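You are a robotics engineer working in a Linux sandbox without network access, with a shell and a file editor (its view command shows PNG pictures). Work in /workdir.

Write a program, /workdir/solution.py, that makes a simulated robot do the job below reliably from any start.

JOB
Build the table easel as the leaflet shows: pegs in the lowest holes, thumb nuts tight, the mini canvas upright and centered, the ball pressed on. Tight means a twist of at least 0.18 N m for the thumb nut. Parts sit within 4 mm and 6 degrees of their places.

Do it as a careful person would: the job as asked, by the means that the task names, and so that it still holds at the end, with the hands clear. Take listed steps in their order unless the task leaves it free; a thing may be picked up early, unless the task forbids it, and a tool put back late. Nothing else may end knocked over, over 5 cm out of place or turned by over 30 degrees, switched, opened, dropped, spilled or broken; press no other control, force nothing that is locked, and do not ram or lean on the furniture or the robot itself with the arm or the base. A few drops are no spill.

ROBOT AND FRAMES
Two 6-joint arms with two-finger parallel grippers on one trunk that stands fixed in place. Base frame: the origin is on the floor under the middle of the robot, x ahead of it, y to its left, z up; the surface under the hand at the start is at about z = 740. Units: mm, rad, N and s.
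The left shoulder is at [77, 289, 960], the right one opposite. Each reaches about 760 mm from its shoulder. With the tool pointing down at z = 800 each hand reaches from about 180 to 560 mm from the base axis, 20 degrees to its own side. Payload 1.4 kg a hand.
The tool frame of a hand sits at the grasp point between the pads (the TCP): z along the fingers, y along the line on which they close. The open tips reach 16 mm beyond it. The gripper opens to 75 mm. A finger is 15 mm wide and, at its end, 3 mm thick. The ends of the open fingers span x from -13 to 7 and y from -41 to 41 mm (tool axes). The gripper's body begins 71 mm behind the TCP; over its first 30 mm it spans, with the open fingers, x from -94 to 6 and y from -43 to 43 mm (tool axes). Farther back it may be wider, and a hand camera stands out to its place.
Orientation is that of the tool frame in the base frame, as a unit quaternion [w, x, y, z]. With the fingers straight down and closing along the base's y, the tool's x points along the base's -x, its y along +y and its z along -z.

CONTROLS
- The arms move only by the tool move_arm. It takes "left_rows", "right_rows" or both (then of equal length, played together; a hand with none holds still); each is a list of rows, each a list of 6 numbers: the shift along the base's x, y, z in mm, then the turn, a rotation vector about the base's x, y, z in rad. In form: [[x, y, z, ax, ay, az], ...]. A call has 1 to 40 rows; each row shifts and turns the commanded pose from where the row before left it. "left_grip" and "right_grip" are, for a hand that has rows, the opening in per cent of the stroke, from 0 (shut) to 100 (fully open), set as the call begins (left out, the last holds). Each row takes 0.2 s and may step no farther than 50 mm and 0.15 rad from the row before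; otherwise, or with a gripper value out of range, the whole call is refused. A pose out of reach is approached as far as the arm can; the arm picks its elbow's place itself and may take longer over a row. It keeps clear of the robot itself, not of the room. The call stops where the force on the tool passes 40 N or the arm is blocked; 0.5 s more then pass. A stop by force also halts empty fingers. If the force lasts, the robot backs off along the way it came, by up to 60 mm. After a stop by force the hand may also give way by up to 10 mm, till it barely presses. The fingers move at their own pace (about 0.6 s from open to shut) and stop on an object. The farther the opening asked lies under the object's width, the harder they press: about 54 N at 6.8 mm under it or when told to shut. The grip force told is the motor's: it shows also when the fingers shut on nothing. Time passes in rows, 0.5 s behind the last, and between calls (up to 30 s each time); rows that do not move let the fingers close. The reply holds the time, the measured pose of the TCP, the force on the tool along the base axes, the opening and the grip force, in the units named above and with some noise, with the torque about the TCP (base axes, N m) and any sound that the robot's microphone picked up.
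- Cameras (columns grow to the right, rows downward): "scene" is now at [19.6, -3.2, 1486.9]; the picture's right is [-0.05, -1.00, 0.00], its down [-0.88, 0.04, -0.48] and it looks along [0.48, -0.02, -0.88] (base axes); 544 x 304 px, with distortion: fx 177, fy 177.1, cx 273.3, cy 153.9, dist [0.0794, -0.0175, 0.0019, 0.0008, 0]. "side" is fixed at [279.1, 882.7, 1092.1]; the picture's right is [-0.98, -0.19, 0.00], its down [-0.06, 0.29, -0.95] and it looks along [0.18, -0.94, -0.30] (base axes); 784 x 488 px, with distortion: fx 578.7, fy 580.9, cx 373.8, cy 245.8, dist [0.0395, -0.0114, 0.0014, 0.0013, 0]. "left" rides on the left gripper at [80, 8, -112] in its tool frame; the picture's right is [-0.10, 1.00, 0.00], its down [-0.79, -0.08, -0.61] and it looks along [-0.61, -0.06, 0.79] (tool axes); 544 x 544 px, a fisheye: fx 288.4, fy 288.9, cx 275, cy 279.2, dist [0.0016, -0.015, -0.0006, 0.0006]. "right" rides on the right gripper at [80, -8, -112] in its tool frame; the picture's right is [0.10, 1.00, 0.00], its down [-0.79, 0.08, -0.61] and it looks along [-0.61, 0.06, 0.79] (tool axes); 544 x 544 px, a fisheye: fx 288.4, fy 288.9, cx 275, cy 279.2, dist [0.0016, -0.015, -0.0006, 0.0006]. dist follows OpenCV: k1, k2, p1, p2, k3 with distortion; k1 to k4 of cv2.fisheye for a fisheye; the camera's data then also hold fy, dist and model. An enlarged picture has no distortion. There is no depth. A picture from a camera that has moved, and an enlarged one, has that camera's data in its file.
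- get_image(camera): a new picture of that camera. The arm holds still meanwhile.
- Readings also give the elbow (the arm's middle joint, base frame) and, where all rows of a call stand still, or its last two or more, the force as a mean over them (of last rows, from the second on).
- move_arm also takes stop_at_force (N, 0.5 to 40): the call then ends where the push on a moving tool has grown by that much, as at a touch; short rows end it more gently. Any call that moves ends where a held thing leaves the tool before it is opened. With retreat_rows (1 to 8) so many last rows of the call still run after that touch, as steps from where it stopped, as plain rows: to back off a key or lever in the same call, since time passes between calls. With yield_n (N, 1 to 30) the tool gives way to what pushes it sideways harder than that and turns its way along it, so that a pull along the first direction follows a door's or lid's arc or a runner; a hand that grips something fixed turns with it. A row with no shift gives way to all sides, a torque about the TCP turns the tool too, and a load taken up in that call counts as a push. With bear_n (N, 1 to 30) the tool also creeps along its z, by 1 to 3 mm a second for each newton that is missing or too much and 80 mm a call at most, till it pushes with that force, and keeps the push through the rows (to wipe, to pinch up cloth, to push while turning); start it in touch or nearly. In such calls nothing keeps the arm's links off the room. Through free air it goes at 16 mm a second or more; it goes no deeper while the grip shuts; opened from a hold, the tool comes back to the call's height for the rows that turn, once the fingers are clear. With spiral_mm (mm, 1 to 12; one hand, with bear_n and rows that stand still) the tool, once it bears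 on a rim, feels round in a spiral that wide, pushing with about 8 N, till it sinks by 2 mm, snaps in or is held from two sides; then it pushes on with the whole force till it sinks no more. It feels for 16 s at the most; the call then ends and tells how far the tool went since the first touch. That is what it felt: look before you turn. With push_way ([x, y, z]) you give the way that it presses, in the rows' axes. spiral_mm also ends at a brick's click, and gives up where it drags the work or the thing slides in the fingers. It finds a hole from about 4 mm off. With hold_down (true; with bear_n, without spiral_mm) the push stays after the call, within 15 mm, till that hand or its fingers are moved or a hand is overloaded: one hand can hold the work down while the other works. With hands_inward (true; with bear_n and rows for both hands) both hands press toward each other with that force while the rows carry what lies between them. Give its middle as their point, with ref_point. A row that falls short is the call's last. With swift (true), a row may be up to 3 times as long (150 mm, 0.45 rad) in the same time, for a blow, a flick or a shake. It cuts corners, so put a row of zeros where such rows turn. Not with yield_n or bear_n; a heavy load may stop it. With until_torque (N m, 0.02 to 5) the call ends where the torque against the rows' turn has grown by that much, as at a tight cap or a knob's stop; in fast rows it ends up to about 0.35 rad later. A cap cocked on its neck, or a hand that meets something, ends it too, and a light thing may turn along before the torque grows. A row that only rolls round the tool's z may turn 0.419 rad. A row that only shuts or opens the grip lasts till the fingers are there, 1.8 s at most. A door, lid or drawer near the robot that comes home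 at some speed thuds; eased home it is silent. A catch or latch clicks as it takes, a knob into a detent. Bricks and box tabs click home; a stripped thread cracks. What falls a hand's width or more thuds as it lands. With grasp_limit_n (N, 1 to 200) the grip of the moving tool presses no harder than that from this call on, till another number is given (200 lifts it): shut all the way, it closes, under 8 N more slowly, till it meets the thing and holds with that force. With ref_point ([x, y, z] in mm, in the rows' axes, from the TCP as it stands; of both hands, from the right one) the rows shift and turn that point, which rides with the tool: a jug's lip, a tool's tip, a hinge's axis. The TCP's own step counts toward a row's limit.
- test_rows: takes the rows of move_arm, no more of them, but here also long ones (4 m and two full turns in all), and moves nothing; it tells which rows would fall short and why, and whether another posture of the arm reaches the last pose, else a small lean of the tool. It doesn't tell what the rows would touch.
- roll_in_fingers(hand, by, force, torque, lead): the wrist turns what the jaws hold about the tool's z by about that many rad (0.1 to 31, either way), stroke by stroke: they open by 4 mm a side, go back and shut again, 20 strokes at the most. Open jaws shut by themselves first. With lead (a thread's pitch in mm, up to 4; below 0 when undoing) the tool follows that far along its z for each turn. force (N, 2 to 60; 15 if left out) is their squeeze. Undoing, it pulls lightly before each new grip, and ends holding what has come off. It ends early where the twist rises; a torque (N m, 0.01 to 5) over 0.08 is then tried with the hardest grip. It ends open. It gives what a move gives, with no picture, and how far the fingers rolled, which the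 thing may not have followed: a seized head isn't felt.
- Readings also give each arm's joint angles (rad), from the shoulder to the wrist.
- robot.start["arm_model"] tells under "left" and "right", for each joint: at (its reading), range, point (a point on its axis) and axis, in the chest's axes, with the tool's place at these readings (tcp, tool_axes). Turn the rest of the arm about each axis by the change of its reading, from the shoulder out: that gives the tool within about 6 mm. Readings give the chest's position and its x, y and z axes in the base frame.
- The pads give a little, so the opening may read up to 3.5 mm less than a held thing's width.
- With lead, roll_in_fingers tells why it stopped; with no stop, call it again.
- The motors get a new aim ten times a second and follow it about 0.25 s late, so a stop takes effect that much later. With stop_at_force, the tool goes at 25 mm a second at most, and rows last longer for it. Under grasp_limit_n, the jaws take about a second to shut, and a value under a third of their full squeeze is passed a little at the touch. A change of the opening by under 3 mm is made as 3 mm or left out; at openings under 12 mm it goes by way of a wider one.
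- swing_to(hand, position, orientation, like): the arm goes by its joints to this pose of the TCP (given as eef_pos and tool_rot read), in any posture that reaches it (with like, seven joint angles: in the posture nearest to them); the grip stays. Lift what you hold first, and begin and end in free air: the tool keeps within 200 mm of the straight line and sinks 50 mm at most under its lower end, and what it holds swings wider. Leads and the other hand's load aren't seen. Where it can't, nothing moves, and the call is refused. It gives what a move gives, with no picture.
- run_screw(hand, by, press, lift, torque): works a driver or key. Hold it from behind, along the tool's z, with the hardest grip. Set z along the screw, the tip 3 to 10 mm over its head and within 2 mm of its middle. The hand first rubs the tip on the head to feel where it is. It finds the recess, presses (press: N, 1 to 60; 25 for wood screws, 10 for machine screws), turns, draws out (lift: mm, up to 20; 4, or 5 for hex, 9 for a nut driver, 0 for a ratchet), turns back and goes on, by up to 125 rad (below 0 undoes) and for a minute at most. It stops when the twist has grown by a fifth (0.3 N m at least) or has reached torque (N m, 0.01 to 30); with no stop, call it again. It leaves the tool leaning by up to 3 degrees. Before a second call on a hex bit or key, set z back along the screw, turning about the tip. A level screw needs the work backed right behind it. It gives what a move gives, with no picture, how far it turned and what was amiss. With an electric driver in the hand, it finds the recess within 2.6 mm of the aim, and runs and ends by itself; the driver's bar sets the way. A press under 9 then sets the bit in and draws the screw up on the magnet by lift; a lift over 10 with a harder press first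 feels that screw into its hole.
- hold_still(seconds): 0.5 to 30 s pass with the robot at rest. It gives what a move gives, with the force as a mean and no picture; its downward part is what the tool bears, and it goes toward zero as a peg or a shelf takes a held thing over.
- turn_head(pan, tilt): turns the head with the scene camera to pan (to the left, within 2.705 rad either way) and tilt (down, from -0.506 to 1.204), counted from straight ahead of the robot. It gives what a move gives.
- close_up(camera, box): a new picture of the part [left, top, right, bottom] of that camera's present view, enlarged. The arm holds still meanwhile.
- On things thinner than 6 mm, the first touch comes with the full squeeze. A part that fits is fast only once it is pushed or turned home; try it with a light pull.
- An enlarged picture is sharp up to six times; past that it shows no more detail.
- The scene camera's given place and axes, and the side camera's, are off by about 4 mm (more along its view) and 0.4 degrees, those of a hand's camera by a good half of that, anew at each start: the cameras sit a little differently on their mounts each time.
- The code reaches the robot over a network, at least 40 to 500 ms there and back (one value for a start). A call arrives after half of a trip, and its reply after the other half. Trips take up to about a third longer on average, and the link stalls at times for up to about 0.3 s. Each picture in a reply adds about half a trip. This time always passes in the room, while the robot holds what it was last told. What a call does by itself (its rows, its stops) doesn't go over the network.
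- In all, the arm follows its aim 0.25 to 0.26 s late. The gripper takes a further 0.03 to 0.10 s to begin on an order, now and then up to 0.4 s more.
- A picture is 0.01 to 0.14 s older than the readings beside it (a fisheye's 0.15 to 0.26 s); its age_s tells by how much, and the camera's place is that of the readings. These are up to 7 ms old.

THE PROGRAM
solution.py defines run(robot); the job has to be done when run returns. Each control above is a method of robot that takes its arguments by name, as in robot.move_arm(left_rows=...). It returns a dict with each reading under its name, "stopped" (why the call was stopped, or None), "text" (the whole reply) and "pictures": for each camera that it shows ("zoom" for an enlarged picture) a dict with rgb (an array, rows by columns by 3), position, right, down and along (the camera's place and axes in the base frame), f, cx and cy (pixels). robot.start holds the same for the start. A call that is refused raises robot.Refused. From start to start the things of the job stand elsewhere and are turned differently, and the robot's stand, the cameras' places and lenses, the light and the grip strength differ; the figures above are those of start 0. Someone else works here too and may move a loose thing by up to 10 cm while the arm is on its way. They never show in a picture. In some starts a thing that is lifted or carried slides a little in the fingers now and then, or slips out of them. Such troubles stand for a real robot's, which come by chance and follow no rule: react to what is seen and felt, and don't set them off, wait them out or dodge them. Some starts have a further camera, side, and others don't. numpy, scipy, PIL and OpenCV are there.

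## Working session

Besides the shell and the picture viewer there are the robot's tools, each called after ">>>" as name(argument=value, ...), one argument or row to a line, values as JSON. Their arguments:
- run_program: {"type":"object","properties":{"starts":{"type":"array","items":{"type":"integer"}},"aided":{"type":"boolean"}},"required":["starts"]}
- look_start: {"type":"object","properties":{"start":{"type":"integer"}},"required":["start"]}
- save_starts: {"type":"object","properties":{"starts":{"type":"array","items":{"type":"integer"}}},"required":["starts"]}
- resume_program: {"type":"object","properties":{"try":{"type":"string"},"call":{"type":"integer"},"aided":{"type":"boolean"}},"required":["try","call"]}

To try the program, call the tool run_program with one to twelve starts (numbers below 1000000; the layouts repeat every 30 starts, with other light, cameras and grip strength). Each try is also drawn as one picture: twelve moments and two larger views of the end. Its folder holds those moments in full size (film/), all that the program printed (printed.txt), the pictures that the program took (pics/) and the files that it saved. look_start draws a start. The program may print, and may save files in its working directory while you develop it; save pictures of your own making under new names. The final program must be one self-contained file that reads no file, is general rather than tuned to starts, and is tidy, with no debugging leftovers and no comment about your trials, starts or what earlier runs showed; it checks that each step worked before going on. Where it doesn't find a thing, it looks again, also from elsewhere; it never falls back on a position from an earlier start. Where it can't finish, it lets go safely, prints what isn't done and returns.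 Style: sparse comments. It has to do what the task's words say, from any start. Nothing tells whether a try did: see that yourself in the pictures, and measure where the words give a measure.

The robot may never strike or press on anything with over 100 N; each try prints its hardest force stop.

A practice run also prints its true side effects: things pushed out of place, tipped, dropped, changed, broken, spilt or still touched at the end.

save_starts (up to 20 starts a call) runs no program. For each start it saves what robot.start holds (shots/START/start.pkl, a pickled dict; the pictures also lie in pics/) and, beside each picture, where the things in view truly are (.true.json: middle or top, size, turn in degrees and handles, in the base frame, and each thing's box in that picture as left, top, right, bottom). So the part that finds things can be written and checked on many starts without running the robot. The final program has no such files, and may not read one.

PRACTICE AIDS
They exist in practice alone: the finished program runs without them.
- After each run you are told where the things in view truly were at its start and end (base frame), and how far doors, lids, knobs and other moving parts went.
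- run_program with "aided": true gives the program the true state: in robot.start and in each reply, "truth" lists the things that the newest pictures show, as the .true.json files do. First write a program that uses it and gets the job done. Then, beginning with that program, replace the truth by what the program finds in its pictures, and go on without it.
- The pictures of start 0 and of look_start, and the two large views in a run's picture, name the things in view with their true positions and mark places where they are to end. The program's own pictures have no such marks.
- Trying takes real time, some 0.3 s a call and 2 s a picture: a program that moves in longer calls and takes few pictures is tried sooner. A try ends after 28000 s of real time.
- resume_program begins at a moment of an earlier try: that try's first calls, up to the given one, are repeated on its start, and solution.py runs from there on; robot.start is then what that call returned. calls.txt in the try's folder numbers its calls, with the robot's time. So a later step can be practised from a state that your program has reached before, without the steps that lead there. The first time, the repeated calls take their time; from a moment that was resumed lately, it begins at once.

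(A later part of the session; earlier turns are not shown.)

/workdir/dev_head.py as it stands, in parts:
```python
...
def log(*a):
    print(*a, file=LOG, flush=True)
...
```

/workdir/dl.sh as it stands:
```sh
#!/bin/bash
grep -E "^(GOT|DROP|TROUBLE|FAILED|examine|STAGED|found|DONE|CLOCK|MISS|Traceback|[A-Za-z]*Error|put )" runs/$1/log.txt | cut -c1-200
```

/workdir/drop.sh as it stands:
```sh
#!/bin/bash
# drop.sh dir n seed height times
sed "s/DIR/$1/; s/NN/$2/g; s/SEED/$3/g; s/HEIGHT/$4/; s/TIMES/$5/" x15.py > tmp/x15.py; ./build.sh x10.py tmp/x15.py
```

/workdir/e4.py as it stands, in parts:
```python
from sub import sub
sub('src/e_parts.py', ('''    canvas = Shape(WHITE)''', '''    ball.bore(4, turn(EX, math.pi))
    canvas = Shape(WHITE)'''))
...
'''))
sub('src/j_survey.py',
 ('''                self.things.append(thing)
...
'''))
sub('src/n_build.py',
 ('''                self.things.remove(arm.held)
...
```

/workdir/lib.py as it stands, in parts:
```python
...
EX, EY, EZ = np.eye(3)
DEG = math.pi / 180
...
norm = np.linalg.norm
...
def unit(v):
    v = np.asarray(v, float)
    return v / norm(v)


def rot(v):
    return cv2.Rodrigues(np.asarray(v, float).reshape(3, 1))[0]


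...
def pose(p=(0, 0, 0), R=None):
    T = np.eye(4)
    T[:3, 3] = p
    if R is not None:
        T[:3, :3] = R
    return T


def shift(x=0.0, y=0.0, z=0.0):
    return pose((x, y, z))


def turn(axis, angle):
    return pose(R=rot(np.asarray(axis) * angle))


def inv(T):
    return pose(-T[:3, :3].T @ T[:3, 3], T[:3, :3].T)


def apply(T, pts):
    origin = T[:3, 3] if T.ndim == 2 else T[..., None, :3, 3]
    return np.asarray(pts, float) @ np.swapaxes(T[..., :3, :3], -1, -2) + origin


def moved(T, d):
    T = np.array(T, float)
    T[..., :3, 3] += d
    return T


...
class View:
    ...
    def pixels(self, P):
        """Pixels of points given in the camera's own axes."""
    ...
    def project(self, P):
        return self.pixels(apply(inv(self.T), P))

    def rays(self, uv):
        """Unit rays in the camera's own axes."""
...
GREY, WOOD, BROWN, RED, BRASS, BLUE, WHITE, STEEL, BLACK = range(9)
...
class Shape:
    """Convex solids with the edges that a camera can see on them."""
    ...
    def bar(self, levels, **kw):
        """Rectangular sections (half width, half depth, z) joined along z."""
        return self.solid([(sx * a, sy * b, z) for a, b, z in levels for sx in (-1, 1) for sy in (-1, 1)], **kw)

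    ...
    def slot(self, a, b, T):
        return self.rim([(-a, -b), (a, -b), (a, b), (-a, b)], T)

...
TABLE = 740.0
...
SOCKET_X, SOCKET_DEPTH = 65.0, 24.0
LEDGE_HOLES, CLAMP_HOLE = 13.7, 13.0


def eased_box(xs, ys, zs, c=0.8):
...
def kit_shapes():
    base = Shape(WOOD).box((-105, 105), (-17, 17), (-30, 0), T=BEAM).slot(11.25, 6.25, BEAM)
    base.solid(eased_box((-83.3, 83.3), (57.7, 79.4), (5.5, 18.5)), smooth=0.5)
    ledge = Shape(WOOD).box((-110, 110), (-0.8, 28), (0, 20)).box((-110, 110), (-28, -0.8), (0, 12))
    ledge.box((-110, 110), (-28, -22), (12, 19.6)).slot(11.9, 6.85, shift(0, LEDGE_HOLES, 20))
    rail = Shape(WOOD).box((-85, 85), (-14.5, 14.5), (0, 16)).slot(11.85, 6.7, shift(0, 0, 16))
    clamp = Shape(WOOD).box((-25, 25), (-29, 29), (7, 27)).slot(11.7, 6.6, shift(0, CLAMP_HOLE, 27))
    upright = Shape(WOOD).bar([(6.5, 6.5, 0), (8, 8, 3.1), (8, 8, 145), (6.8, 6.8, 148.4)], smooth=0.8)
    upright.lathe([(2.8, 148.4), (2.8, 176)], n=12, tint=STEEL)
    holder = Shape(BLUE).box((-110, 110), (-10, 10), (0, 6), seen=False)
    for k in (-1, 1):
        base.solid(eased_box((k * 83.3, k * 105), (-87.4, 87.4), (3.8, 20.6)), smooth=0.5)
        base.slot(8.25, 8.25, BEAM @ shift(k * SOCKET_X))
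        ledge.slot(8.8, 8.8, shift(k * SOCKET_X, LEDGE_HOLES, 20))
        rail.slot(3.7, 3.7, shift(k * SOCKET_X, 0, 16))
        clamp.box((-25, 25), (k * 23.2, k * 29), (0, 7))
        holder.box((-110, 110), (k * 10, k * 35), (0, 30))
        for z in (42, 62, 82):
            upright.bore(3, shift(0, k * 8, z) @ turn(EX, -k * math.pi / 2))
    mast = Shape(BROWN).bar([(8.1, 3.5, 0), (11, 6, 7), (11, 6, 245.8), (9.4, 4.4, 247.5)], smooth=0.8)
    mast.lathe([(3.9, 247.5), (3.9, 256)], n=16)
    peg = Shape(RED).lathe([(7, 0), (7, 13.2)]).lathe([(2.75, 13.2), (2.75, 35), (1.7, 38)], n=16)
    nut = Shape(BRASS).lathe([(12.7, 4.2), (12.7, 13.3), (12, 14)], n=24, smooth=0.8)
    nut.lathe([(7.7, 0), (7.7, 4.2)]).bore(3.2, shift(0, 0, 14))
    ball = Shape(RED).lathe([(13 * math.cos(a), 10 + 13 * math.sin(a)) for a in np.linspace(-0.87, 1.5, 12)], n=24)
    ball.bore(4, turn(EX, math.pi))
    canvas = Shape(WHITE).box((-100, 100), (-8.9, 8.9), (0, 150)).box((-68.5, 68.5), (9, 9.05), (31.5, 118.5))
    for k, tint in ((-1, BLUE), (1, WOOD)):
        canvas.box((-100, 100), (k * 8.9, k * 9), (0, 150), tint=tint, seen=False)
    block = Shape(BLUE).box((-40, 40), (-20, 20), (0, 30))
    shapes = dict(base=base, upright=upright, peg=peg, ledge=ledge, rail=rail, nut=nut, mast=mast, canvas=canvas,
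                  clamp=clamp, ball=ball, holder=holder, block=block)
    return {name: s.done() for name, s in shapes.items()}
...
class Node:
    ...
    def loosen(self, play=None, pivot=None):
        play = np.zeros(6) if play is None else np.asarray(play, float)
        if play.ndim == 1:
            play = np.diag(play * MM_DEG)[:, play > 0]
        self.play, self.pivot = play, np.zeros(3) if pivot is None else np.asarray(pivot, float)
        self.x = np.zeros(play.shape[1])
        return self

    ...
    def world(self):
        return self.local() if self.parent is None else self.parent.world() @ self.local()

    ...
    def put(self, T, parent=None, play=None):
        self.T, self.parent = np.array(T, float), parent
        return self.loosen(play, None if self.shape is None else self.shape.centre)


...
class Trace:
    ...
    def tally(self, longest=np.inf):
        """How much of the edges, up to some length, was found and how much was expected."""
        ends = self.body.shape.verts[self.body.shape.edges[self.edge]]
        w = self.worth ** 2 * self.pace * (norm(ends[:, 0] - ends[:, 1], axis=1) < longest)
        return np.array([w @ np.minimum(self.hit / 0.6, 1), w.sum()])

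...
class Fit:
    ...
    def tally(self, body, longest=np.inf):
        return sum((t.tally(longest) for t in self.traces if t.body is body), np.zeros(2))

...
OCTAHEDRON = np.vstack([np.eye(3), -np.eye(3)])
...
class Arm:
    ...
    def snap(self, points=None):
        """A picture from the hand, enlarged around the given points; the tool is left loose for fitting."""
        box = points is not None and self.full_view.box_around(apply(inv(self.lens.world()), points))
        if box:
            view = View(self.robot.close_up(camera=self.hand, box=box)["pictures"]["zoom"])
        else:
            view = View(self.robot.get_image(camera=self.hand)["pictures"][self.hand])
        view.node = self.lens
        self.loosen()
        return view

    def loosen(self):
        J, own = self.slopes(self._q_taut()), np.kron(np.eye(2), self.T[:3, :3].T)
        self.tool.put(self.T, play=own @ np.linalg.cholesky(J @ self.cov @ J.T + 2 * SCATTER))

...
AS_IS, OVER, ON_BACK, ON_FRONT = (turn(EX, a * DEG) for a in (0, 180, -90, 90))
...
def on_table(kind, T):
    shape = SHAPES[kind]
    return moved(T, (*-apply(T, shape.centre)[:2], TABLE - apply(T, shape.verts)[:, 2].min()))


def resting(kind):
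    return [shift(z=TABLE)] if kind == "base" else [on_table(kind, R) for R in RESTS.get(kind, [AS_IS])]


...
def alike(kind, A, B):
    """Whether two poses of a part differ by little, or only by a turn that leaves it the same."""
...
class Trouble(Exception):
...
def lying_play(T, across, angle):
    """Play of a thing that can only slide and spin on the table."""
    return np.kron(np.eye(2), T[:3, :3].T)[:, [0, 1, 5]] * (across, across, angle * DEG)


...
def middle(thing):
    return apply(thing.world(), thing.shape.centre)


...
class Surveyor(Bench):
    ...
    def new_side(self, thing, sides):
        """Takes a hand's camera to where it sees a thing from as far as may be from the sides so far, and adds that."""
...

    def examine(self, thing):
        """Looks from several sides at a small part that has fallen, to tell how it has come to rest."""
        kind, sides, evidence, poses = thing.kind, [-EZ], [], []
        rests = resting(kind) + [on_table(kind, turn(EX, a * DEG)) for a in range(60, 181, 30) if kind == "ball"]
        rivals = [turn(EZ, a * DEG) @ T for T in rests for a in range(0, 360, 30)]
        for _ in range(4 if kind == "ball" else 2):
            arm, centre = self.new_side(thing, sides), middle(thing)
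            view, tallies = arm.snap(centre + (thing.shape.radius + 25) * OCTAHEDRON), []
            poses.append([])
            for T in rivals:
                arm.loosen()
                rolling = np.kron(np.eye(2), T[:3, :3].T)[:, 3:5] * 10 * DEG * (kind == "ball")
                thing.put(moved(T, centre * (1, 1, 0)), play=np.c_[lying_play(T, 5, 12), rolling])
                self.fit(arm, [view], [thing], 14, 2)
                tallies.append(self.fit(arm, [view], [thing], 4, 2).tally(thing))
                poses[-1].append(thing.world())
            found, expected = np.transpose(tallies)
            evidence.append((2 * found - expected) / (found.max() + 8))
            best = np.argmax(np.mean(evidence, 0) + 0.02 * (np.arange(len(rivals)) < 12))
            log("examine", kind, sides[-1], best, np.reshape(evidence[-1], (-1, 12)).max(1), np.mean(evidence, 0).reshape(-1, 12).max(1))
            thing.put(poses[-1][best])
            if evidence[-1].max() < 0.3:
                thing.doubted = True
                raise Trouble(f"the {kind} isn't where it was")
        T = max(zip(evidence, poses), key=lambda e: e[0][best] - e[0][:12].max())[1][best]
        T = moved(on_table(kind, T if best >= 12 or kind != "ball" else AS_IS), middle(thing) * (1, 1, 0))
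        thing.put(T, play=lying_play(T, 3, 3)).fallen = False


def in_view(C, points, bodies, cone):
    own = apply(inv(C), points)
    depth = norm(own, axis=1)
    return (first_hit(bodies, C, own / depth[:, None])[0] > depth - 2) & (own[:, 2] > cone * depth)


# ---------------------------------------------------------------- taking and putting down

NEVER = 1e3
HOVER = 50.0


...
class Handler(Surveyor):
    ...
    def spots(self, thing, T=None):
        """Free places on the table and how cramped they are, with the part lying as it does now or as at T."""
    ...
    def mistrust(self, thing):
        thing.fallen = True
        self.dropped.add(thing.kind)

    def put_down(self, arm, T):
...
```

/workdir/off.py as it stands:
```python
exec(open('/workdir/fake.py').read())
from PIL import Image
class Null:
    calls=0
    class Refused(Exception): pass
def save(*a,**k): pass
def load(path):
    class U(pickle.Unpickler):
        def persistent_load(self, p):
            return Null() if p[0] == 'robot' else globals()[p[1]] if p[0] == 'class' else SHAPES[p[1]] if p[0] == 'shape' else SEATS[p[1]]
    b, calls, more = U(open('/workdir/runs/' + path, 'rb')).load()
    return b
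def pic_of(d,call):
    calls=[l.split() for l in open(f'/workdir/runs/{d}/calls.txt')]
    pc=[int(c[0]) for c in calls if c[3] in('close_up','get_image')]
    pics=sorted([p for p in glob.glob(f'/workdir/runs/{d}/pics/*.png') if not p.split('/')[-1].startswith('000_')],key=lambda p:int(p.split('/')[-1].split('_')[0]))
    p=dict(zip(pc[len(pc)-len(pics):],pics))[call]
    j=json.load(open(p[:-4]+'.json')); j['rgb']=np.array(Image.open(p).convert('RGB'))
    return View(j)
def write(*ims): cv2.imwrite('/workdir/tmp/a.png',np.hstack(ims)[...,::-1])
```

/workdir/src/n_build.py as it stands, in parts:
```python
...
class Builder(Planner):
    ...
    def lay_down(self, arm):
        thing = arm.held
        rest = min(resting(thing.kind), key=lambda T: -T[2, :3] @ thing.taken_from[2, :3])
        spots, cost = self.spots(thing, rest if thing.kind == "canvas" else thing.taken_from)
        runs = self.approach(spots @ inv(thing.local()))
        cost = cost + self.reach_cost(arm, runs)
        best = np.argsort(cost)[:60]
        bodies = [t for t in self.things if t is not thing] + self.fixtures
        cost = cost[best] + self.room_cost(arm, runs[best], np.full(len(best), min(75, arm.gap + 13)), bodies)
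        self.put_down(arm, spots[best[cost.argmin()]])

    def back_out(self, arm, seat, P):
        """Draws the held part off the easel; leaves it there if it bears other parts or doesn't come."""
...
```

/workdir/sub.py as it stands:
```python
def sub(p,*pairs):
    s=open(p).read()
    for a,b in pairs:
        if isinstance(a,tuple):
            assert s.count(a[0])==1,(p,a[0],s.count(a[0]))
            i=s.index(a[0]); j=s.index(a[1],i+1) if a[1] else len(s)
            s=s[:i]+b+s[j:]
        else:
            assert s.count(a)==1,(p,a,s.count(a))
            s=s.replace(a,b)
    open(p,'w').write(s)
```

View /workdir/tmp/a.png

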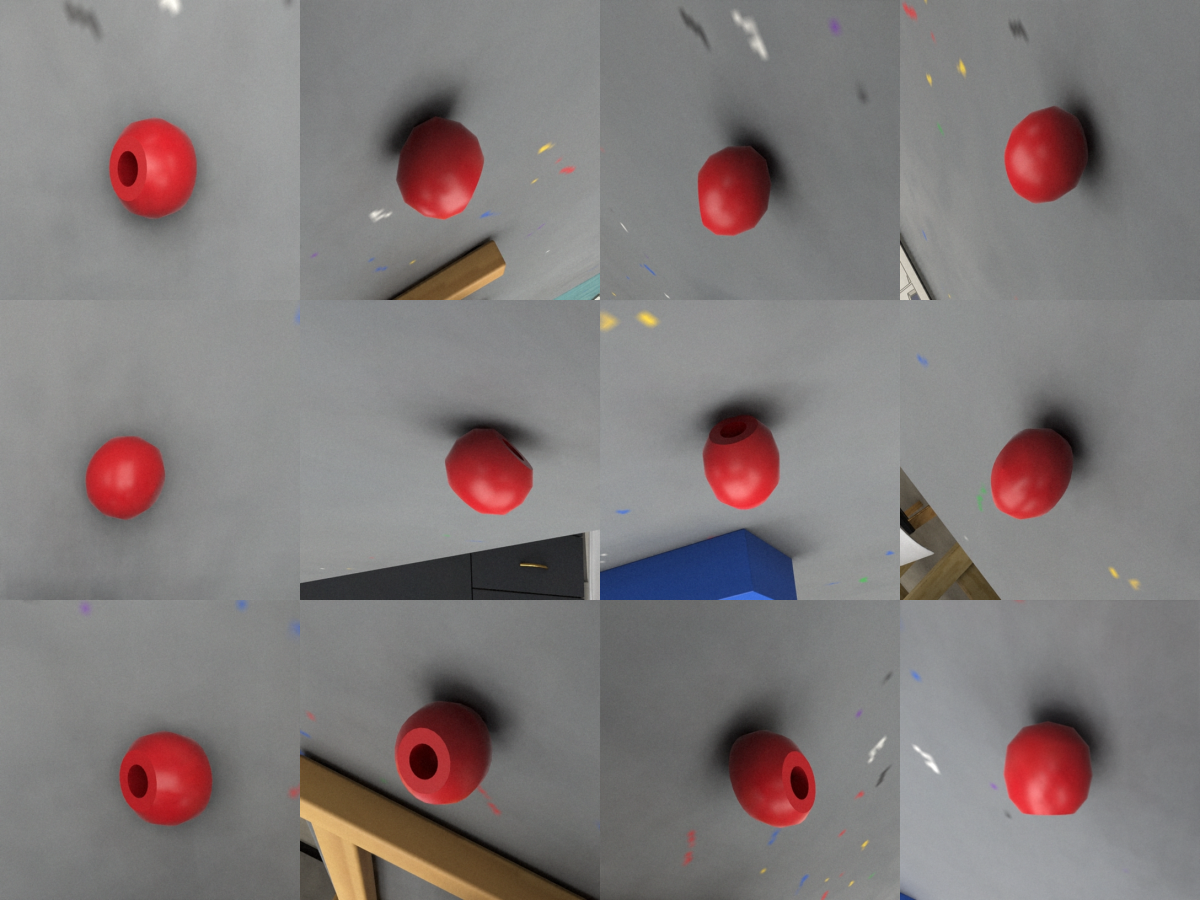

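```bash
cd /workdir && cat > t_q.py <<'E'
import pickle, glob, json, sys
exec(open('/workdir/off.py').read())
v=pic_of('044_start1',788); im=v.rgb.astype(float)
m=((im[...,0]-im[...,1])/(im.sum(2)+1)>0.2).astype(np.uint8)
cs=max(cv2.findContours(m,0,1)[0],key=len)
print(v.rgb.shape, v.f)
c=cv2.approxPolyDP(cv2.convexHull(cs),0.9,True)[:,0]
C=v.T; ball=np.array([400,87,752.7]); far=norm(ball-C[:3,3]); print(far)
w=np.ptp(c[:,0]); s=26/w; x0=(c[:,0].max()+c[:,0].min())/2; y0=c[:,1].max()
print(np.c_[(c[:,0]-x0)*s,(y0-c[:,1])*s].round(1), w*far/v.f[0])
x,y,w,h=cv2.boundingRect(cs); write(cv2.resize(v.rgb[y-10:y+h+10,x-10:x+w+10],None,fx=3,fy=3))
E
python t_q.py
```

```text
(544, 544, 3) [908.4 908.4]
160.00018749989013
[[ -6.5  26.2]
 [ -0.2  27.8]
 [  6.7  26.5]
 [ 11.8  20.5]
 [ 12.8  14.1]
 [ 13.   11.4]
 [ 11.5   4.8]
 [  8.    0.7]
 [  7.4   0.3]
 [  4.6   0. ]
 [ -2.7   0. ]
 [ -6.7   0.3]
 [ -7.7   0.7]
 [-11.5   5.1]
 [-13.   11.4]
 [-13.   13.4]
 [-12.   20.5]
 [ -9.4  23.7]] 27.65304869824169
```

View /workdir/tmp/a.png

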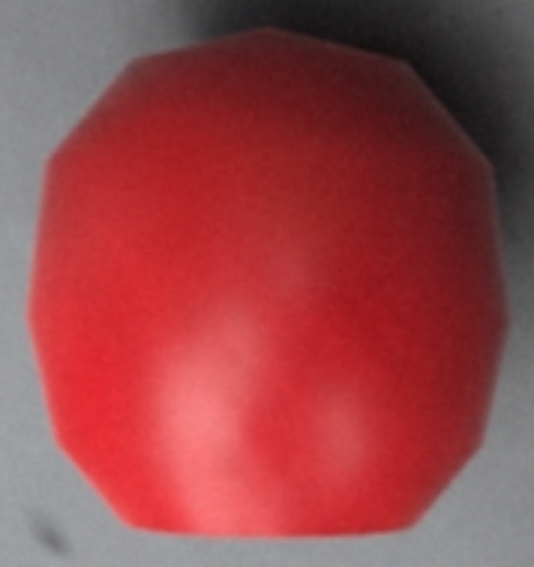

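```bash
cd /workdir && python - <<'E'
from sub import sub
sub('src/e_parts.py', ("""for a in np.linspace(-0.87, 1.5, 12)], n=24)""", """for a in np.radians(BALL_RINGS)], n=24)"""),
 ("""LEDGE_HOLES, CLAMP_HOLE = 13.7, 13.0
""", """LEDGE_HOLES, CLAMP_HOLE = 13.7, 13.0
BALL_RINGS = (-50.3, -25, 0, 30, 60, 88)
"""),
 ("""    upright = Shape(WOOD).bar(""", """    clamp.slot(11.7, 6.6, shift(0, CLAMP_HOLE, 7) @ turn(EX, math.pi))
    upright = Shape(WOOD).bar("""))
sub('src/j_survey.py', (("    def examine(self, thing):", "def in_view("), '''    def examine(self, thing):
        """Looks from several sides at a small part that has fallen, till it is plain how it has come to rest."""
        if thing.kind == "ball":
            return self.find_bore(thing)
        sides, evidence = [-EZ], 0
        rivals = [turn(EZ, a * DEG) @ T for T in resting(thing.kind) for a in range(0, 360, 30)]
        while len(sides) < 6:
            arm, centre = self.new_side(thing, sides), middle(thing)
            view, tallies, poses = arm.snap(centre + (thing.shape.radius + 25) * OCTAHEDRON), [], []
            for T in rivals:
                arm.loosen()
                thing.put(moved(T, centre * (1, 1, 0)), play=lying_play(T, 5, 12))
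                self.fit(arm, [view], [thing], 14, 2)
                fit = self.fit(arm, [view], [thing], 4, 2)
                tallies.append(fit.tally(thing) + fit.tally(thing, 26))
                poses.append(thing.world())
            found, expected = np.transpose(tallies)
            score = (2 * found - expected) / (found.max() + 8)
            evidence = evidence + score
            best = poses[evidence.argmax()]
            others = [e for e, T in zip(evidence, poses) if not alike(thing.kind, T, best)]
            log("examine", thing.kind, sides[-1], evidence.argmax(), score.reshape(-1, 12).max(1), evidence.max() - max(others))
            thing.put(best, play=lying_play(best, 3, 3))
            if score.max() < 0.3:
                thing.doubted = True
                raise Trouble(f"the {thing.kind} isn't where it was")
            if len(sides) > 2 and evidence.max() > max(others) + 0.15:
                break
        thing.fallen = False

    def find_bore(self, ball):
        """Looks round a fallen ball for the dark spot of its hole; where none shows, the ball stands on it."""
        sides, darkest, R = [-EZ], 0.0, AS_IS
        turns = Rotation.random(6000, self.rng).as_matrix()
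        ring = np.array([rot(EZ * a) @ EX for a in np.arange(12) * math.pi / 6])
        while len(sides) < 7 and darkest < 1:
            arm = self.new_side(ball, sides)
            view = arm.snap(middle(ball) + 38 * OCTAHEDRON)
            red, green, blue = cv2.GaussianBlur(view.smooth, (5, 5), 0).transpose(2, 0, 1)
            patch = ndimage.binary_fill_holes(red > 1.6 * (green + blue) / 2 + 6)
            _, labels, stats, middles = cv2.connectedComponentsWithStats(patch.astype(np.uint8))
            patch = labels == 1 + stats[1:, 4].argmax()
            C = arm.lens.world()
            ray = C[:3, :3] @ view.rays(np.argwhere(patch)[:, ::-1]).mean(0)
            centre = C[:3, 3] + ray * (TABLE + 12.5 - C[2, 3]) / ray[2]
            facing = turns[turns[:, :, 2] @ sides[-1] < -0.3]
            hole, face = (ndimage.map_coordinates(red * patch, view.pixels(apply(inv(C), centre + (r * ring - 10 * EZ) @ facing.transpose(0, 2, 1))).T[::-1], order=1)
                          for r in (2.5, 5.8))
            contrast = np.log((np.sort(face, 0)[2] + 5) / (hole.mean(0) + 5))
            log("examine ball", sides[-1], round(contrast.max(), 2), facing[contrast.argmax()][:, 2], centre)
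            if contrast.max() > max(darkest, 0.35):
                darkest, R = contrast.max(), pose(R=facing[contrast.argmax()])
            T = on_table("ball", R)
            ball.put(moved(T, (centre - apply(T, 10 * EZ)) * (1, 1, 0)), play=lying_play(T, 3, 3))
        ball.fallen = False


'''))
E
cat src/[a-y]_*.py > lib.py
cat > t_q.py <<'E'
import pickle, glob, json, sys
exec(open('/workdir/off.py').read())
np.set_printoptions(precision=2, suppress=True)
rng=np.random.default_rng(0)
turns = Rotation.random(6000, rng).as_matrix()
ring = np.array([rot(EZ * a) @ EX for a in np.arange(12) * math.pi / 6])
import re
calls=[int(l.split()[0]) for l in open('runs/044_start1/calls.txt') if 'close_up' in l]
ims=[]
for c in [714,717,720,724,743,746,749,752,778,781,784,788]+[c for c in calls if 840<c<1010]:
    view=pic_of('044_start1',c); C=view.T
    if C[2,3]>1300: continue
    red, green, blue = cv2.GaussianBlur(view.smooth, (5, 5), 0).transpose(2, 0, 1)
    patch = ndimage.binary_fill_holes(red > 1.6 * (green + blue) / 2 + 6)
    _, labels, stats, middles = cv2.connectedComponentsWithStats(patch.astype(np.uint8))
    if len(stats)<2: continue
    patch = labels == 1 + stats[1:, 4].argmax()
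    ray = C[:3, :3] @ view.rays(np.argwhere(patch)[:, ::-1]).mean(0)
    centre = C[:3, 3] + ray * (TABLE + 12.5 - C[2, 3]) / ray[2]
    centre = C[:3,3] + unit(ray)*12.5/math.sqrt(patch.sum()/math.pi)*view.f[0]/ (unit(ray)@C[:3,2])**1.5
    facing = turns[turns[:, :, 2] @ unit(ray) > 0.3]
    hole, face = (ndimage.map_coordinates(red * patch, view.pixels(apply(inv(C), centre + (r * ring - 10 * EZ) @ facing.transpose(0, 2, 1))).T[::-1], order=1) for r in (2.5, 5.8))
    contrast = np.log((np.sort(face, 0)[2] + 5) / (hole.mean(0) + 5))
    R=facing[contrast.argmax()]
    print(c, round(contrast.max(),2), R[:,2], round(math.acos(R[2,2])/DEG), centre)
    im=view.rgb.copy()
    for p in view.project(centre+(4*ring-10*EZ)@R.T): cv2.circle(im,tuple(int(x) for x in p),3,(0,255,0),-1)
    cv2.putText(im,f'{c} {contrast.max():.2f}',(10,50),0,1.6,(255,255,0),3)
    ims.append(cv2.resize(im,(170,170)))
ims=ims[:42]
while len(ims)%7: ims.append(ims[0]*0)
write(np.vstack([np.hstack(ims[i:i+7]) for i in range(0,len(ims),7)]))
E
python t_q.py | head -14
```

```text
714 0.71 [-0.52  0.33 -0.79] 142 [495.38 151.68 761.82]
717 -0.05 [ 0.08 -0.6   0.8 ] 37 [488.36 157.15 767.9 ]
720 -0.04 [ 0.01 -0.17 -0.99] 170 [480.99 136.46 777.45]
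724 -0.05 [ 0.13 -0.06 -0.99] 172 [472.89 158.2  774.5 ]
743 -0.08 [ 0.4 -0.2 -0.9] 154 [500.81 568.85 761.46]
746 -0.04 [ 0.14 -0.01 -0.99] 172 [501.83 570.78 778.55]
749 0.17 [ 0.74 -0.3   0.6 ] 53 [490.43 583.62 767.95]
752 -0.05 [ 0.41 -0.1  -0.91] 155 [509.69 558.42 767.05]
778 0.7 [ 0.25 -0.69 -0.67] 132 [394.52  65.19 765.5 ]
781 1.24 [ 0.23 -0.71 -0.66] 132 [404.47  85.87 755.71]
784 1.1 [ 0.28 -0.71 -0.64] 130 [387.96  62.17 769.09]
788 -0.04 [-0.29 -0.12 -0.95] 161 [403.05  86.81 749.58]
841 0.78 [ 0.12 -0.05 -0.99] 173 [408.76 177.56 747.27]
851 0.65 [-0.   -0.06 -1.  ] 177 [410.21 165.61 761.48]
```

View /workdir/tmp/a.png

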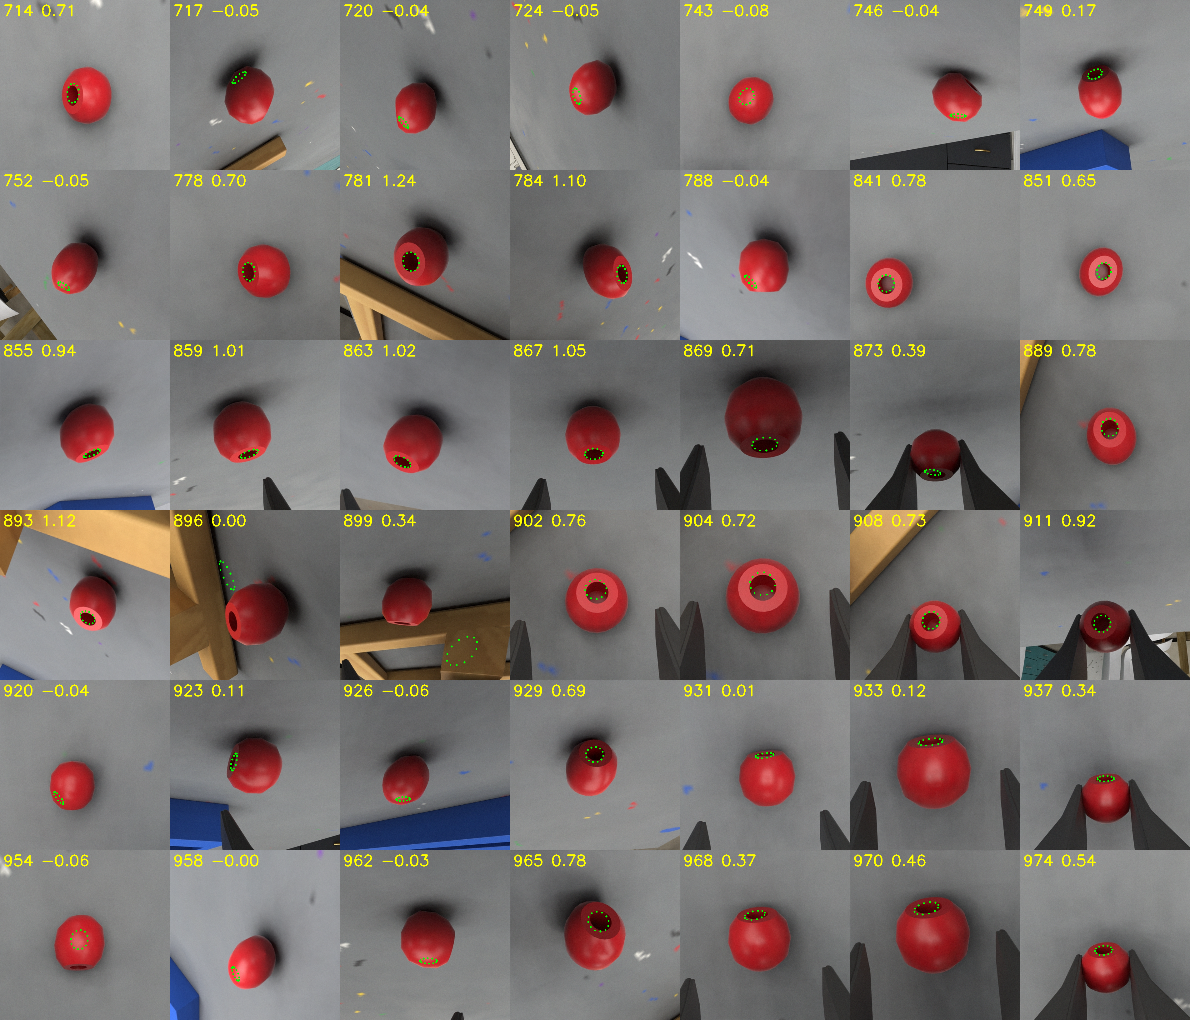

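```bash
cd /workdir && python - <<'E'
from sub import sub
sub('src/j_survey.py', (("    def find_bore(self, ball):", "def in_view("), '''    def find_bore(self, ball):
        """Looks round a fallen ball for the dark spot of its hole; where none shows, the ball stands on it."""
        sides, darkest, R = [-EZ], 0.08, AS_IS
        turns = Rotation.random(6000, self.rng).as_matrix()
        ring = np.array([rot(EZ * a) @ EX for a in np.arange(12) * math.pi / 6])
        while len(sides) < 8 and darkest < 0.5:
            arm = self.new_side(ball, sides)
            view, C = arm.snap(middle(ball) + 38 * OCTAHEDRON), arm.lens.world()
            red, green, blue = cv2.GaussianBlur(view.smooth, (5, 5), 0).transpose(2, 0, 1)
            labels = ndimage.label(ndimage.binary_fill_holes((red > 1.6 * green + 6) & (green < 1.5 * blue + 10)))[0]
            areas = np.bincount(labels.ravel())[1:]
            if areas.max(initial=0) < 300:
                ball.doubted = True
                raise Trouble("the ball isn't where it was")
            patch = labels == 1 + areas.argmax()
            ray = unit(C[:3, :3] @ view.rays(np.argwhere(patch)[:, ::-1]).mean(0))
            centre, facing = C[:3, 3] + ray * (TABLE + 12.5 - C[2, 3]) / ray[2], turns[turns[:, :, 2] @ ray > 0.3]
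            circles = [apply(inv(C), centre + (r * ring - 10 * EZ) @ facing.transpose(0, 2, 1)) for r in (2.5, 5.8)]
            hole, face = (ndimage.map_coordinates(red * patch, view.pixels(c).T[::-1], order=1) + 5 for c in circles)
            contrast = np.log(np.sort(face, 0)[2] / hole.mean(0))
            log("examine ball", sides[-1], round(contrast.max(), 2), facing[contrast.argmax()][:, 2], centre)
            if contrast.max() > darkest:
                darkest, R = contrast.max(), pose(R=facing[contrast.argmax()])
            T = on_table("ball", R)
            T = moved(T, (centre - apply(T, 10 * EZ)) * (1, 1, 0))
            ball.put(T, play=lying_play(T, 3, 3))
        ball.fallen = False


'''))
sub('src/n_build.py', ("""        self.put_down(arm, spots[best[cost.argmin()]])
""", """        self.put_down(arm, spots[best[cost.argmin()]])
        self.mistrust(thing)
"""))
E
./drop.sh 039_start1 11 2 25 5
```

```text
2902 solution.py
```

>>> resume_program(
  try="039_start1",
  call=670,
  aided=true,
)

```text
start 1: the program ran to its end; ended at 2135 s after 221 calls; force stops 0; side effects: none; picture: runs/046_start1/film.png
truly, at the start (base frame, mm): easel base middle [551.0, 133.0, 764.0], turned 5.0 degrees; easel upright middle [566.0, 399.0, 748.0], turned -11.0 degrees; ledge peg middle [392.0, -389.0, 747.0], turned -2.0 degrees; easel upright middle [451.0, 337.0, 748.0], turned 12.0 degrees; ledge peg middle [378.0, 53.0, 747.0], turned -51.0 degrees; canvas ledge middle [574.0, -83.0, 750.0], turned 20.0 degrees; cross rail middle [549.0, -243.0, 748.0], turned 17.0 degrees; easel mast middle [378.0, 291.0, 746.0], turned 0.0 degrees; mini canvas middle [738.0, 366.0, 821.0], turned -99.0 degrees; canvas clamp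 middle [723.0, 56.0, 753.0], turned -112.0 degrees; thumb nut middle [494.0, -326.0, 747.0], turned -168.0 degrees; thumb nut middle [420.0, -159.0, 747.0], turned 130.0 degrees; mast ball middle [729.0, -206.0, 751.0], turned -16.0 degrees; peg holder middle [410.0, -300.0, 755.0], turned -90.0 degrees
truly, at the end (base frame, mm): easel base middle [421.0, -96.0, 764.0], turned 89.0 degrees; easel upright middle [430.0, -161.0, 848.0], turned 88.0 degrees; easel upright middle [432.0, -31.0, 848.0], turned 88.0 degrees; canvas ledge middle [450.0, -97.0, 821.0], turned 89.0 degrees; cross rail middle [417.0, -96.0, 915.0], turned 89.0 degrees; easel mast middle [422.0, -96.0, 887.0], turned 89.0 degrees; mini canvas middle [446.0, -107.0, 898.0], turned 88.0 degrees; canvas clamp middle [413.0, -91.0, 1004.0], turned 83.0 degrees; thumb nut middle [414.0, -161.0, 930.0], turned -82.0 degrees; thumb nut middle [416.0, -31.0, 930.0], turned 8.0 degrees; mast ball middle [532.0, 177.0, 752.0], turned -160.0 degrees
```

```bash
cd /workdir && ./dl.sh 046_start1; grep "^look ball\|^hold ball" runs/046_start1/log.txt | cut -c1-16 | tr '\n' ';'; grep -n "MISS\|TROUBLE\|sight\|stopped\|force" runs/045_start16/log.txt | cut -c1-170 | head -70
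```

```text
STAGED False ('right', np.float64(2.16), array([ 501.12, -359.36,  739.94]))
put None [-2.57  0.24  5.08] [ 0.17  0.24  0.84  1.66  0.79 -2.55]
GOT ball [0.02 0.01 1.  ] [('ball', [504.0, -356.0, 770.0], -1.0, 0)]
DROPPING [0.66 0.26 0.7 ] [455.47 104.99 792.27]
DROPPED [('ball', [427.0, 84.0, 752.0], -104.0, 163)]
found ball [426.31  80.42 751.5 ]
examine ball [-0.04  0.05  1.  ] 0.81 [ 0.09  0.29 -0.95] [425.9   78.21 752.5 ]
STAGED True ('left', np.float64(0.59), array([468.29, 520.58, 752.12]))
put None [-1.49 -0.61  1.51] [-0.99  0.58 -0.99 -0.05  0.47  0.34]
examine ball [0.08 0.02 1.  ] -0.05 [ 0.82  0.38 -0.43] [471.81 521.56 752.5 ]
examine ball [-0.38 -0.83  0.41] 0.84 [0.54 0.84 0.1 ] [472.22 520.37 752.5 ]
GOT ball [-0.56  0.83  0.08] [('ball', [474.0, 526.0, 771.0], 8.0, 79)]
DROPPING [-0.42  0.66 -0.63] [444.15  63.34 817.36]
DROPPED [('ball', [458.0, 80.0, 752.0], -123.0, 163)]
found ball [457.08  75.9  751.5 ]
examine ball [0.14 0.04 0.99] 0.85 [ 0.16  0.34 -0.93] [454.44  74.87 752.5 ]
STAGED True ('left', np.float64(0.69), array([455.07, 384.66, 751.2 ]))
put stopped in row 4 (left hand): the force on the tool changed by as much as was asked; the commanded pose now lies on the row's line, as far along as the tool got [ 0.6 -0.3  3.6] [1.32 1.98 6.45 0.
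examine ball [-0.02 -0.02  1.  ] -0.05 [ 0.28  0.01 -0.96] [466.97 374.57 752.5 ]
examine ball [-0.78  0.53  0.33] 1.12 [ 0.76 -0.61 -0.23] [459.84 376.71 752.5 ]
GOT ball [-0.65 -0.73 -0.21] [('ball', [468.0, 377.0, 770.0], 83.0, 101)]
DROPPING [-0.51 -0.57 -0.64] [436.73  53.03 821.92]
DROPPED [('ball', [442.0, 68.0, 752.0], -144.0, 134)]
found ball [440.77  63.07 751.5 ]
examine ball [-0.01  0.06  1.  ] 0.71 [ 0.33  0.55 -0.77] [441.93  62.26 752.5 ]
STAGED True ('left', np.float64(0.92), array([426.85, 356.62, 748.45]))
put None [-3.3  -1.17  3.87] [-0.94 -0.53  0.33 -0.13  0.06 -0.12]
examine ball [-0.03 -0.01  1.  ] 0.83 [ 0.12 -0.22 -0.97] [449.15 333.28 752.5 ]
STAGED True ('left', np.float64(0.65), array([508.39, 429.3 , 752.66]))
put None [ 0.31 -0.28  2.  ] [-0.74 -0.3  -0.76 -0.18 -0.03 -0.01]
examine ball [-0.02  0.08  1.  ] -0.05 [ 0.15  0.2  -0.97] [505.2  441.56 752.5 ]
examine ball [-0.06 -0.93  0.36] 0.83 [ 0.19  0.94 -0.28] [505.01 439.09 752.5 ]
GOT ball [ 0.95  0.04 -0.29] [('ball', [508.0, 445.0, 772.0], -51.0, 101)]
TROUBLE the left arm was stopped: stopped in row 28 (left hand): the held thing left the tool; the commanded pose is now the measured one 
found ball [532.79 172.86 751.5 ]
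examine ball [-0.01 -0.05  1.  ] 0.25 [-0.38  0.88 -0.29] [529.67 171.22 752.5 ]
examine ball [-0.81  0.49  0.33] -0.03 [ 0.1   0.02 -0.99] [529.92 170.93 752.5 ]
examine ball [0.16 0.85 0.5 ] -0.06 [ 0.22  0.13 -0.97] [530.33 171.62 752.5 ]
examine ball [-0.68 -0.51  0.52] 0.44 [-0.38  0.88 -0.29] [528.74 170.87 752.5 ]
examine ball [-0.04 -0.67  0.74] 0.81 [-0.34  0.87 -0.36] [529.05 170.96 752.5 ]
TROUBLE the right arm was stopped: out of reach 
TROUBLE no free way for the right arm 
TROUBLE no free way for the right arm 
FAILED Traceback (most recent call last):
look ball 0.79 [;look ball 0.78 [;hold ball 0.76 [;hold ball 0.8 [-;look ball 0.84 [;look ball 0.79 [;hold ball 0.88 [;look ball 0.78 [;look ball 0.8 [1;hold ball 0.78 [;hold ball 0.77 [;look ball 0.78 [;look ball 0.78 [;hold ball 0.73 [;look ball 0.79 [;look ball 0.77 [;hold ball 0.6 [ ;hold ball 0.63 [;hold ball 0.62 [;hold ball 0.66 [;hold ball 0.65 [;look ball 0.78 [;look ball 0.76 [;hold ball 0.8 [-;look ball 0.7 [1;look ball 0.69 [;hold ball 0.75 [;hold ball 0.8 [ ;look ball 0.8 [1;look ball 0.78 [;hold ball 0.8 [-;hold ball 0.77 [;look ball 0.77 [;look ball 0.73 [;hold ball 0.71 [;208: sight [ 1.19 -0.66 68.75  1.19 -0.54  0.3 ] at 36.5 [-0.68 -0.57  0.4 ]
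212: sight [-0.14 -0.03 46.73 -1.49  1.52  0.45] at 36.5 [-1.  -0.5  3.3]
215: sight [-0.2  -0.15 46.81 -3.23  2.48  0.35] at 36.5 [-2.8 -2.7  5.6]
219: sight [-0.85 -0.64 46.75 -2.67  1.9   0.43] at 36.5 [-1.58 -0.85  7.16]
220:MISS
223: sight [-1.81 -2.72 46.71 -0.35  1.2   0.08] at 36.5 [-0.6 -0.8  4.6]
226: sight [-1.98 -2.79 46.77 -1.6   1.76  0.11] at 36.5 [-1.8 -0.6  6.4]
229: sight [-2.15 -2.86 46.78 -1.8   2.04  0.43] at 36.5 [-0.9 -0.9  6.5]
232: sight [-2.45 -3.03 46.88 -2.88  2.85  0.43] at 36.5 [-2.6 -3.1 11.8]
236: sight [-3.07 -3.5  46.81 -1.88  1.7   0.25] at 36.5 [-2.99 -2.79 12.62]
237:MISS
240: sight [-3.12 -3.87 46.7  -0.64  0.87 -0.02] at 36.5 [-2.1 -2.3 10.7]
243: sight [-3.2  -3.99 46.74 -1.14  1.34  0.09] at 36.5 [-0.3 -2.3 12.7]
246: sight [-3.24 -4.08 46.77 -1.52  1.82  0.15] at 36.5 [-0.8 -2.8 15.1]
249: sight [-3.31 -4.4  45.56  0.93  1.63  0.59] at 36.5 [-1.8 -3.9 17.3]
253: sight [-3.51 -5.93 43.51  0.5   0.52  0.5 ] at 36.5 [-2.03 -2.43 17.83]
254:MISS
257: sight [-2.73 -6.37 46.78  3.61  1.96 -1.  ] at 36.5 [-0.4 -3.9 17.2]
260: sight [-2.63  2.18 45.59  0.42  1.72 -1.25] at 36.5 [ 1.9 -2.4 18.5]
265:TROUBLE the clamp can't be made out at the easel 
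268:   # 939 move_arm stopped in row 2 (right hand): the force on the tool passed its limit at 48 N (the readings are from after the stop); the commanded pose is now the 
286: sight [ 0.16 -4.14 72.1   1.26  0.13 -0.19] at 36.5 [-1.48 -0.26  0.39]
290: sight [-2.15  1.34 46.65 -1.91  1.02  0.15] at 36.5 [-1.4 -1.   2. ]
293: sight [-2.06  1.24 46.72 -2.14  1.6   0.01] at 36.5 [-0.5 -2.9  3.7]
296: sight [-1.99  1.06 46.73 -2.29  2.08  0.16] at 36.5 [-1.8 -2.9  5.2]
299: sight [-1.97  0.79 46.66 -3.46  3.18  0.47] at 36.5 [-1.  -3.  10.9]
303: sight [-1.96 -0.64 46.62 -2.13  2.    0.48] at 36.5 [-0.74 -2.6   9.97]
304:MISS
307: sight [-1.96 -1.67 46.62 -1.    0.58  0.19] at 36.5 [-2.  -4.5 10.1]
310: sight [-1.98 -2.12 46.63 -1.18  1.44  0.11] at 36.5 [-1.1 -4.5 10. ]
313: sight [-1.93 -2.65 46.73 -1.85  2.23  0.25] at 36.5 [-2.7 -5.6 11.4]
316: sight [-2.19 -3.81 46.54  1.22  2.43  0.4 ] at 36.5 [-1.8 -5.  14.7]
320: sight [-2.54 -4.75 46.34  2.3   1.5  -0.04] at 36.5 [-2.15 -2.76 15.98]
321:MISS
324: sight [-2.57 -5.33 46.5  -0.39  0.94  0.08] at 36.5 [-1.9 -3.  14. ]
327: sight [-2.69 -5.28 46.59 -0.55  1.6  -0.13] at 36.5 [-2.5 -3.2 17.3]
330: sight [-2.71 -5.35 46.42  0.32  1.23 -0.21] at 36.5 [-0.7 -2.8 16.9]
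335: sight [-2.78 -5.5  46.2   4.2   2.12 -0.44] at 36.5 [-3.2 -3.8 19.3]
337:   # 1019 move_arm stopped in row 3 (right hand): the force on the tool passed its limit at 40 N (the readings are from after the stop); the commanded pose is now the
342:TROUBLE the clamp can't be made out at the easel 
395: sight [-3.79 -5.31 70.4   1.24 -0.83  1.27] at 36.5 [-1.08  0.3  -0.04]
399: sight [ 1.44  0.69 40.03 -0.48 -0.53 -0.25] at 36.5 [ 1.9 -0.9  1. ]
402: sight [-0.14 -0.21 39.86 -0.33  0.21  0.26] at 36.5 [-3.5 -0.6 -2.2]
405: sight [-0.1  -0.63 30.72 -0.52 -0.07  0.38] at 36.5 [ 2.3 -1.4  0.6]
408: sight [-0.44  0.03 12.88  0.35 -0.22 -0.47] at 7 [-3.   0.1 -1.2]
411: sight [-1.97 -1.03  2.78  0.37 -0.23 -0.29] at 7 [0.5 0.9 0.2]
414: sight [-2.12 -0.05 -0.47  0.5  -0.19  0.02] at 10 [3.1 0.  1.7]
```

```bash
cd /workdir && tail -50 runs/046_start1/log.txt | cut -c1-260; tail -22 runs/046_start1/calls.txt
```

```text
put None [ 0.31 -0.28  2.  ] [-0.74 -0.3  -0.76 -0.18 -0.03 -0.01]
examine ball [-0.02  0.08  1.  ] -0.05 [ 0.15  0.2  -0.97] [505.2  441.56 752.5 ]
examine ball [-0.06 -0.93  0.36] 0.83 [ 0.19  0.94 -0.28] [505.01 439.09 752.5 ]
DIRECT ball left 0.33 [[-0.02, -0.0, -1.0, 8.0], [0.0, -1.0, 0.0, 0.0], [-1.0, 0.0, 0.02, 10.85]]
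look ball 0.77 [1.18] [ 0.84  0.2   2.96  0.15  0.01 -0.04] [-0.02  0.03  0.49 -0.   -0.    0.  ]
look ball 0.73 [1.12] [-0.05  0.42 -0.12 -0.71 -0.03  0.21] [-0.06  0.14  0.09 -0.    0.   -0.  ]
at grip [-1.11  0.52 -0.51 -0.12  0.01  0.29] None [0.32 0.43 0.3 ]
shut 24.0 26 [-3.66 -1.65  0.82]
hold ball 0.71 [ 0.44 -0.2  -1.6   0.43 -1.03  0.11] 24.0
GOT ball [ 0.95  0.04 -0.29] [('ball', [508.0, 445.0, 772.0], -51.0, 101)]
   # 862 move_arm heard: thud stopped in row 28 (left hand): the held thing left the tool; the commanded pose is now the measured one
TROUBLE the left arm was stopped: stopped in row 28 (left hand): the held thing left the tool; the commanded pose is now the measured one 
SAVED t862 call 862
confirm base 0.65 0.96
confirm holder 0.92 0.99
confirm block 0.97 0.96
   try ball 0 0.97 [531.32 172.5 ] 0 1.35
found ball [532.79 172.86 751.5 ]
examine ball [-0.01 -0.05  1.  ] 0.25 [-0.38  0.88 -0.29] [529.67 171.22 752.5 ]
examine ball [-0.81  0.49  0.33] -0.03 [ 0.1   0.02 -0.99] [529.92 170.93 752.5 ]
examine ball [0.16 0.85 0.5 ] -0.06 [ 0.22  0.13 -0.97] [530.33 171.62 752.5 ]
examine ball [-0.68 -0.51  0.52] 0.44 [-0.38  0.88 -0.29] [528.74 170.87 752.5 ]
examine ball [-0.04 -0.67  0.74] 0.81 [-0.34  0.87 -0.36] [529.05 170.96 752.5 ]
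DIRECT ball left 1.6 [[-0.39, -0.26, -0.88, 9.15], [-0.11, 0.97, -0.24, 2.45], [0.91, 0.0, -0.41, 15.21]]
   # 889 move_arm right hand out of reach, approached as far as the arm can: row 16 (row 16: the arm can't take that pose from this posture; short by 30.0 mm and 0.087 rad)
TROUBLE the right arm was stopped: out of reach 
SAVED t889 call 889
TROUBLE no free way for the right arm 
SAVED t890 call 890
TROUBLE no free way for the right arm 
SAVED t891 call 891
FAILED Traceback (most recent call last):
  File "solution.py", line 2898, in run
    try: b.persist(once, 4)
         ~~~~~~~~~^^^^^^^^^
  File "solution.py", line 2736, in persist
    self.survey()
    ~~~~~~~~~~~^^
  File "solution.py", line 1508, in survey
    plot = self.overview()
  File "solution.py", line 1415, in overview
    self.park(arm)
    ~~~~~~~~~^^^^^
  File "solution.py", line 1322, in park
    self.go(arm, PARKED + arm.offset)
    ~~~~~~~^^^^^^^^^^^^^^^^^^^^^^^^^^
  File "solution.py", line 1318, in go
    raise Trouble(f"no free way for the {arm.hand} arm")
<run_path>.Trouble: no free way for the right arm

870 2031.8 s close_up
871 2039.1 s move_arm
872 2039.3 s close_up
873 2045.6 s move_arm
874 2052.8 s move_arm
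875 2052.9 s close_up
876 2060.1 s move_arm
877 2066.7 s move_arm
878 2066.8 s close_up
879 2073.3 s move_arm
880 2082.1 s move_arm
881 2085.6 s move_arm
882 2085.7 s close_up
883 2094.5 s move_arm
884 2098.6 s move_arm
885 2107.4 s move_arm
886 2112.0 s move_arm
887 2112.2 s close_up
888 2121.4 s move_arm
889 2125.4 s move_arm
890 2126.7 s move_arm
891 2135.1 s move_arm
```

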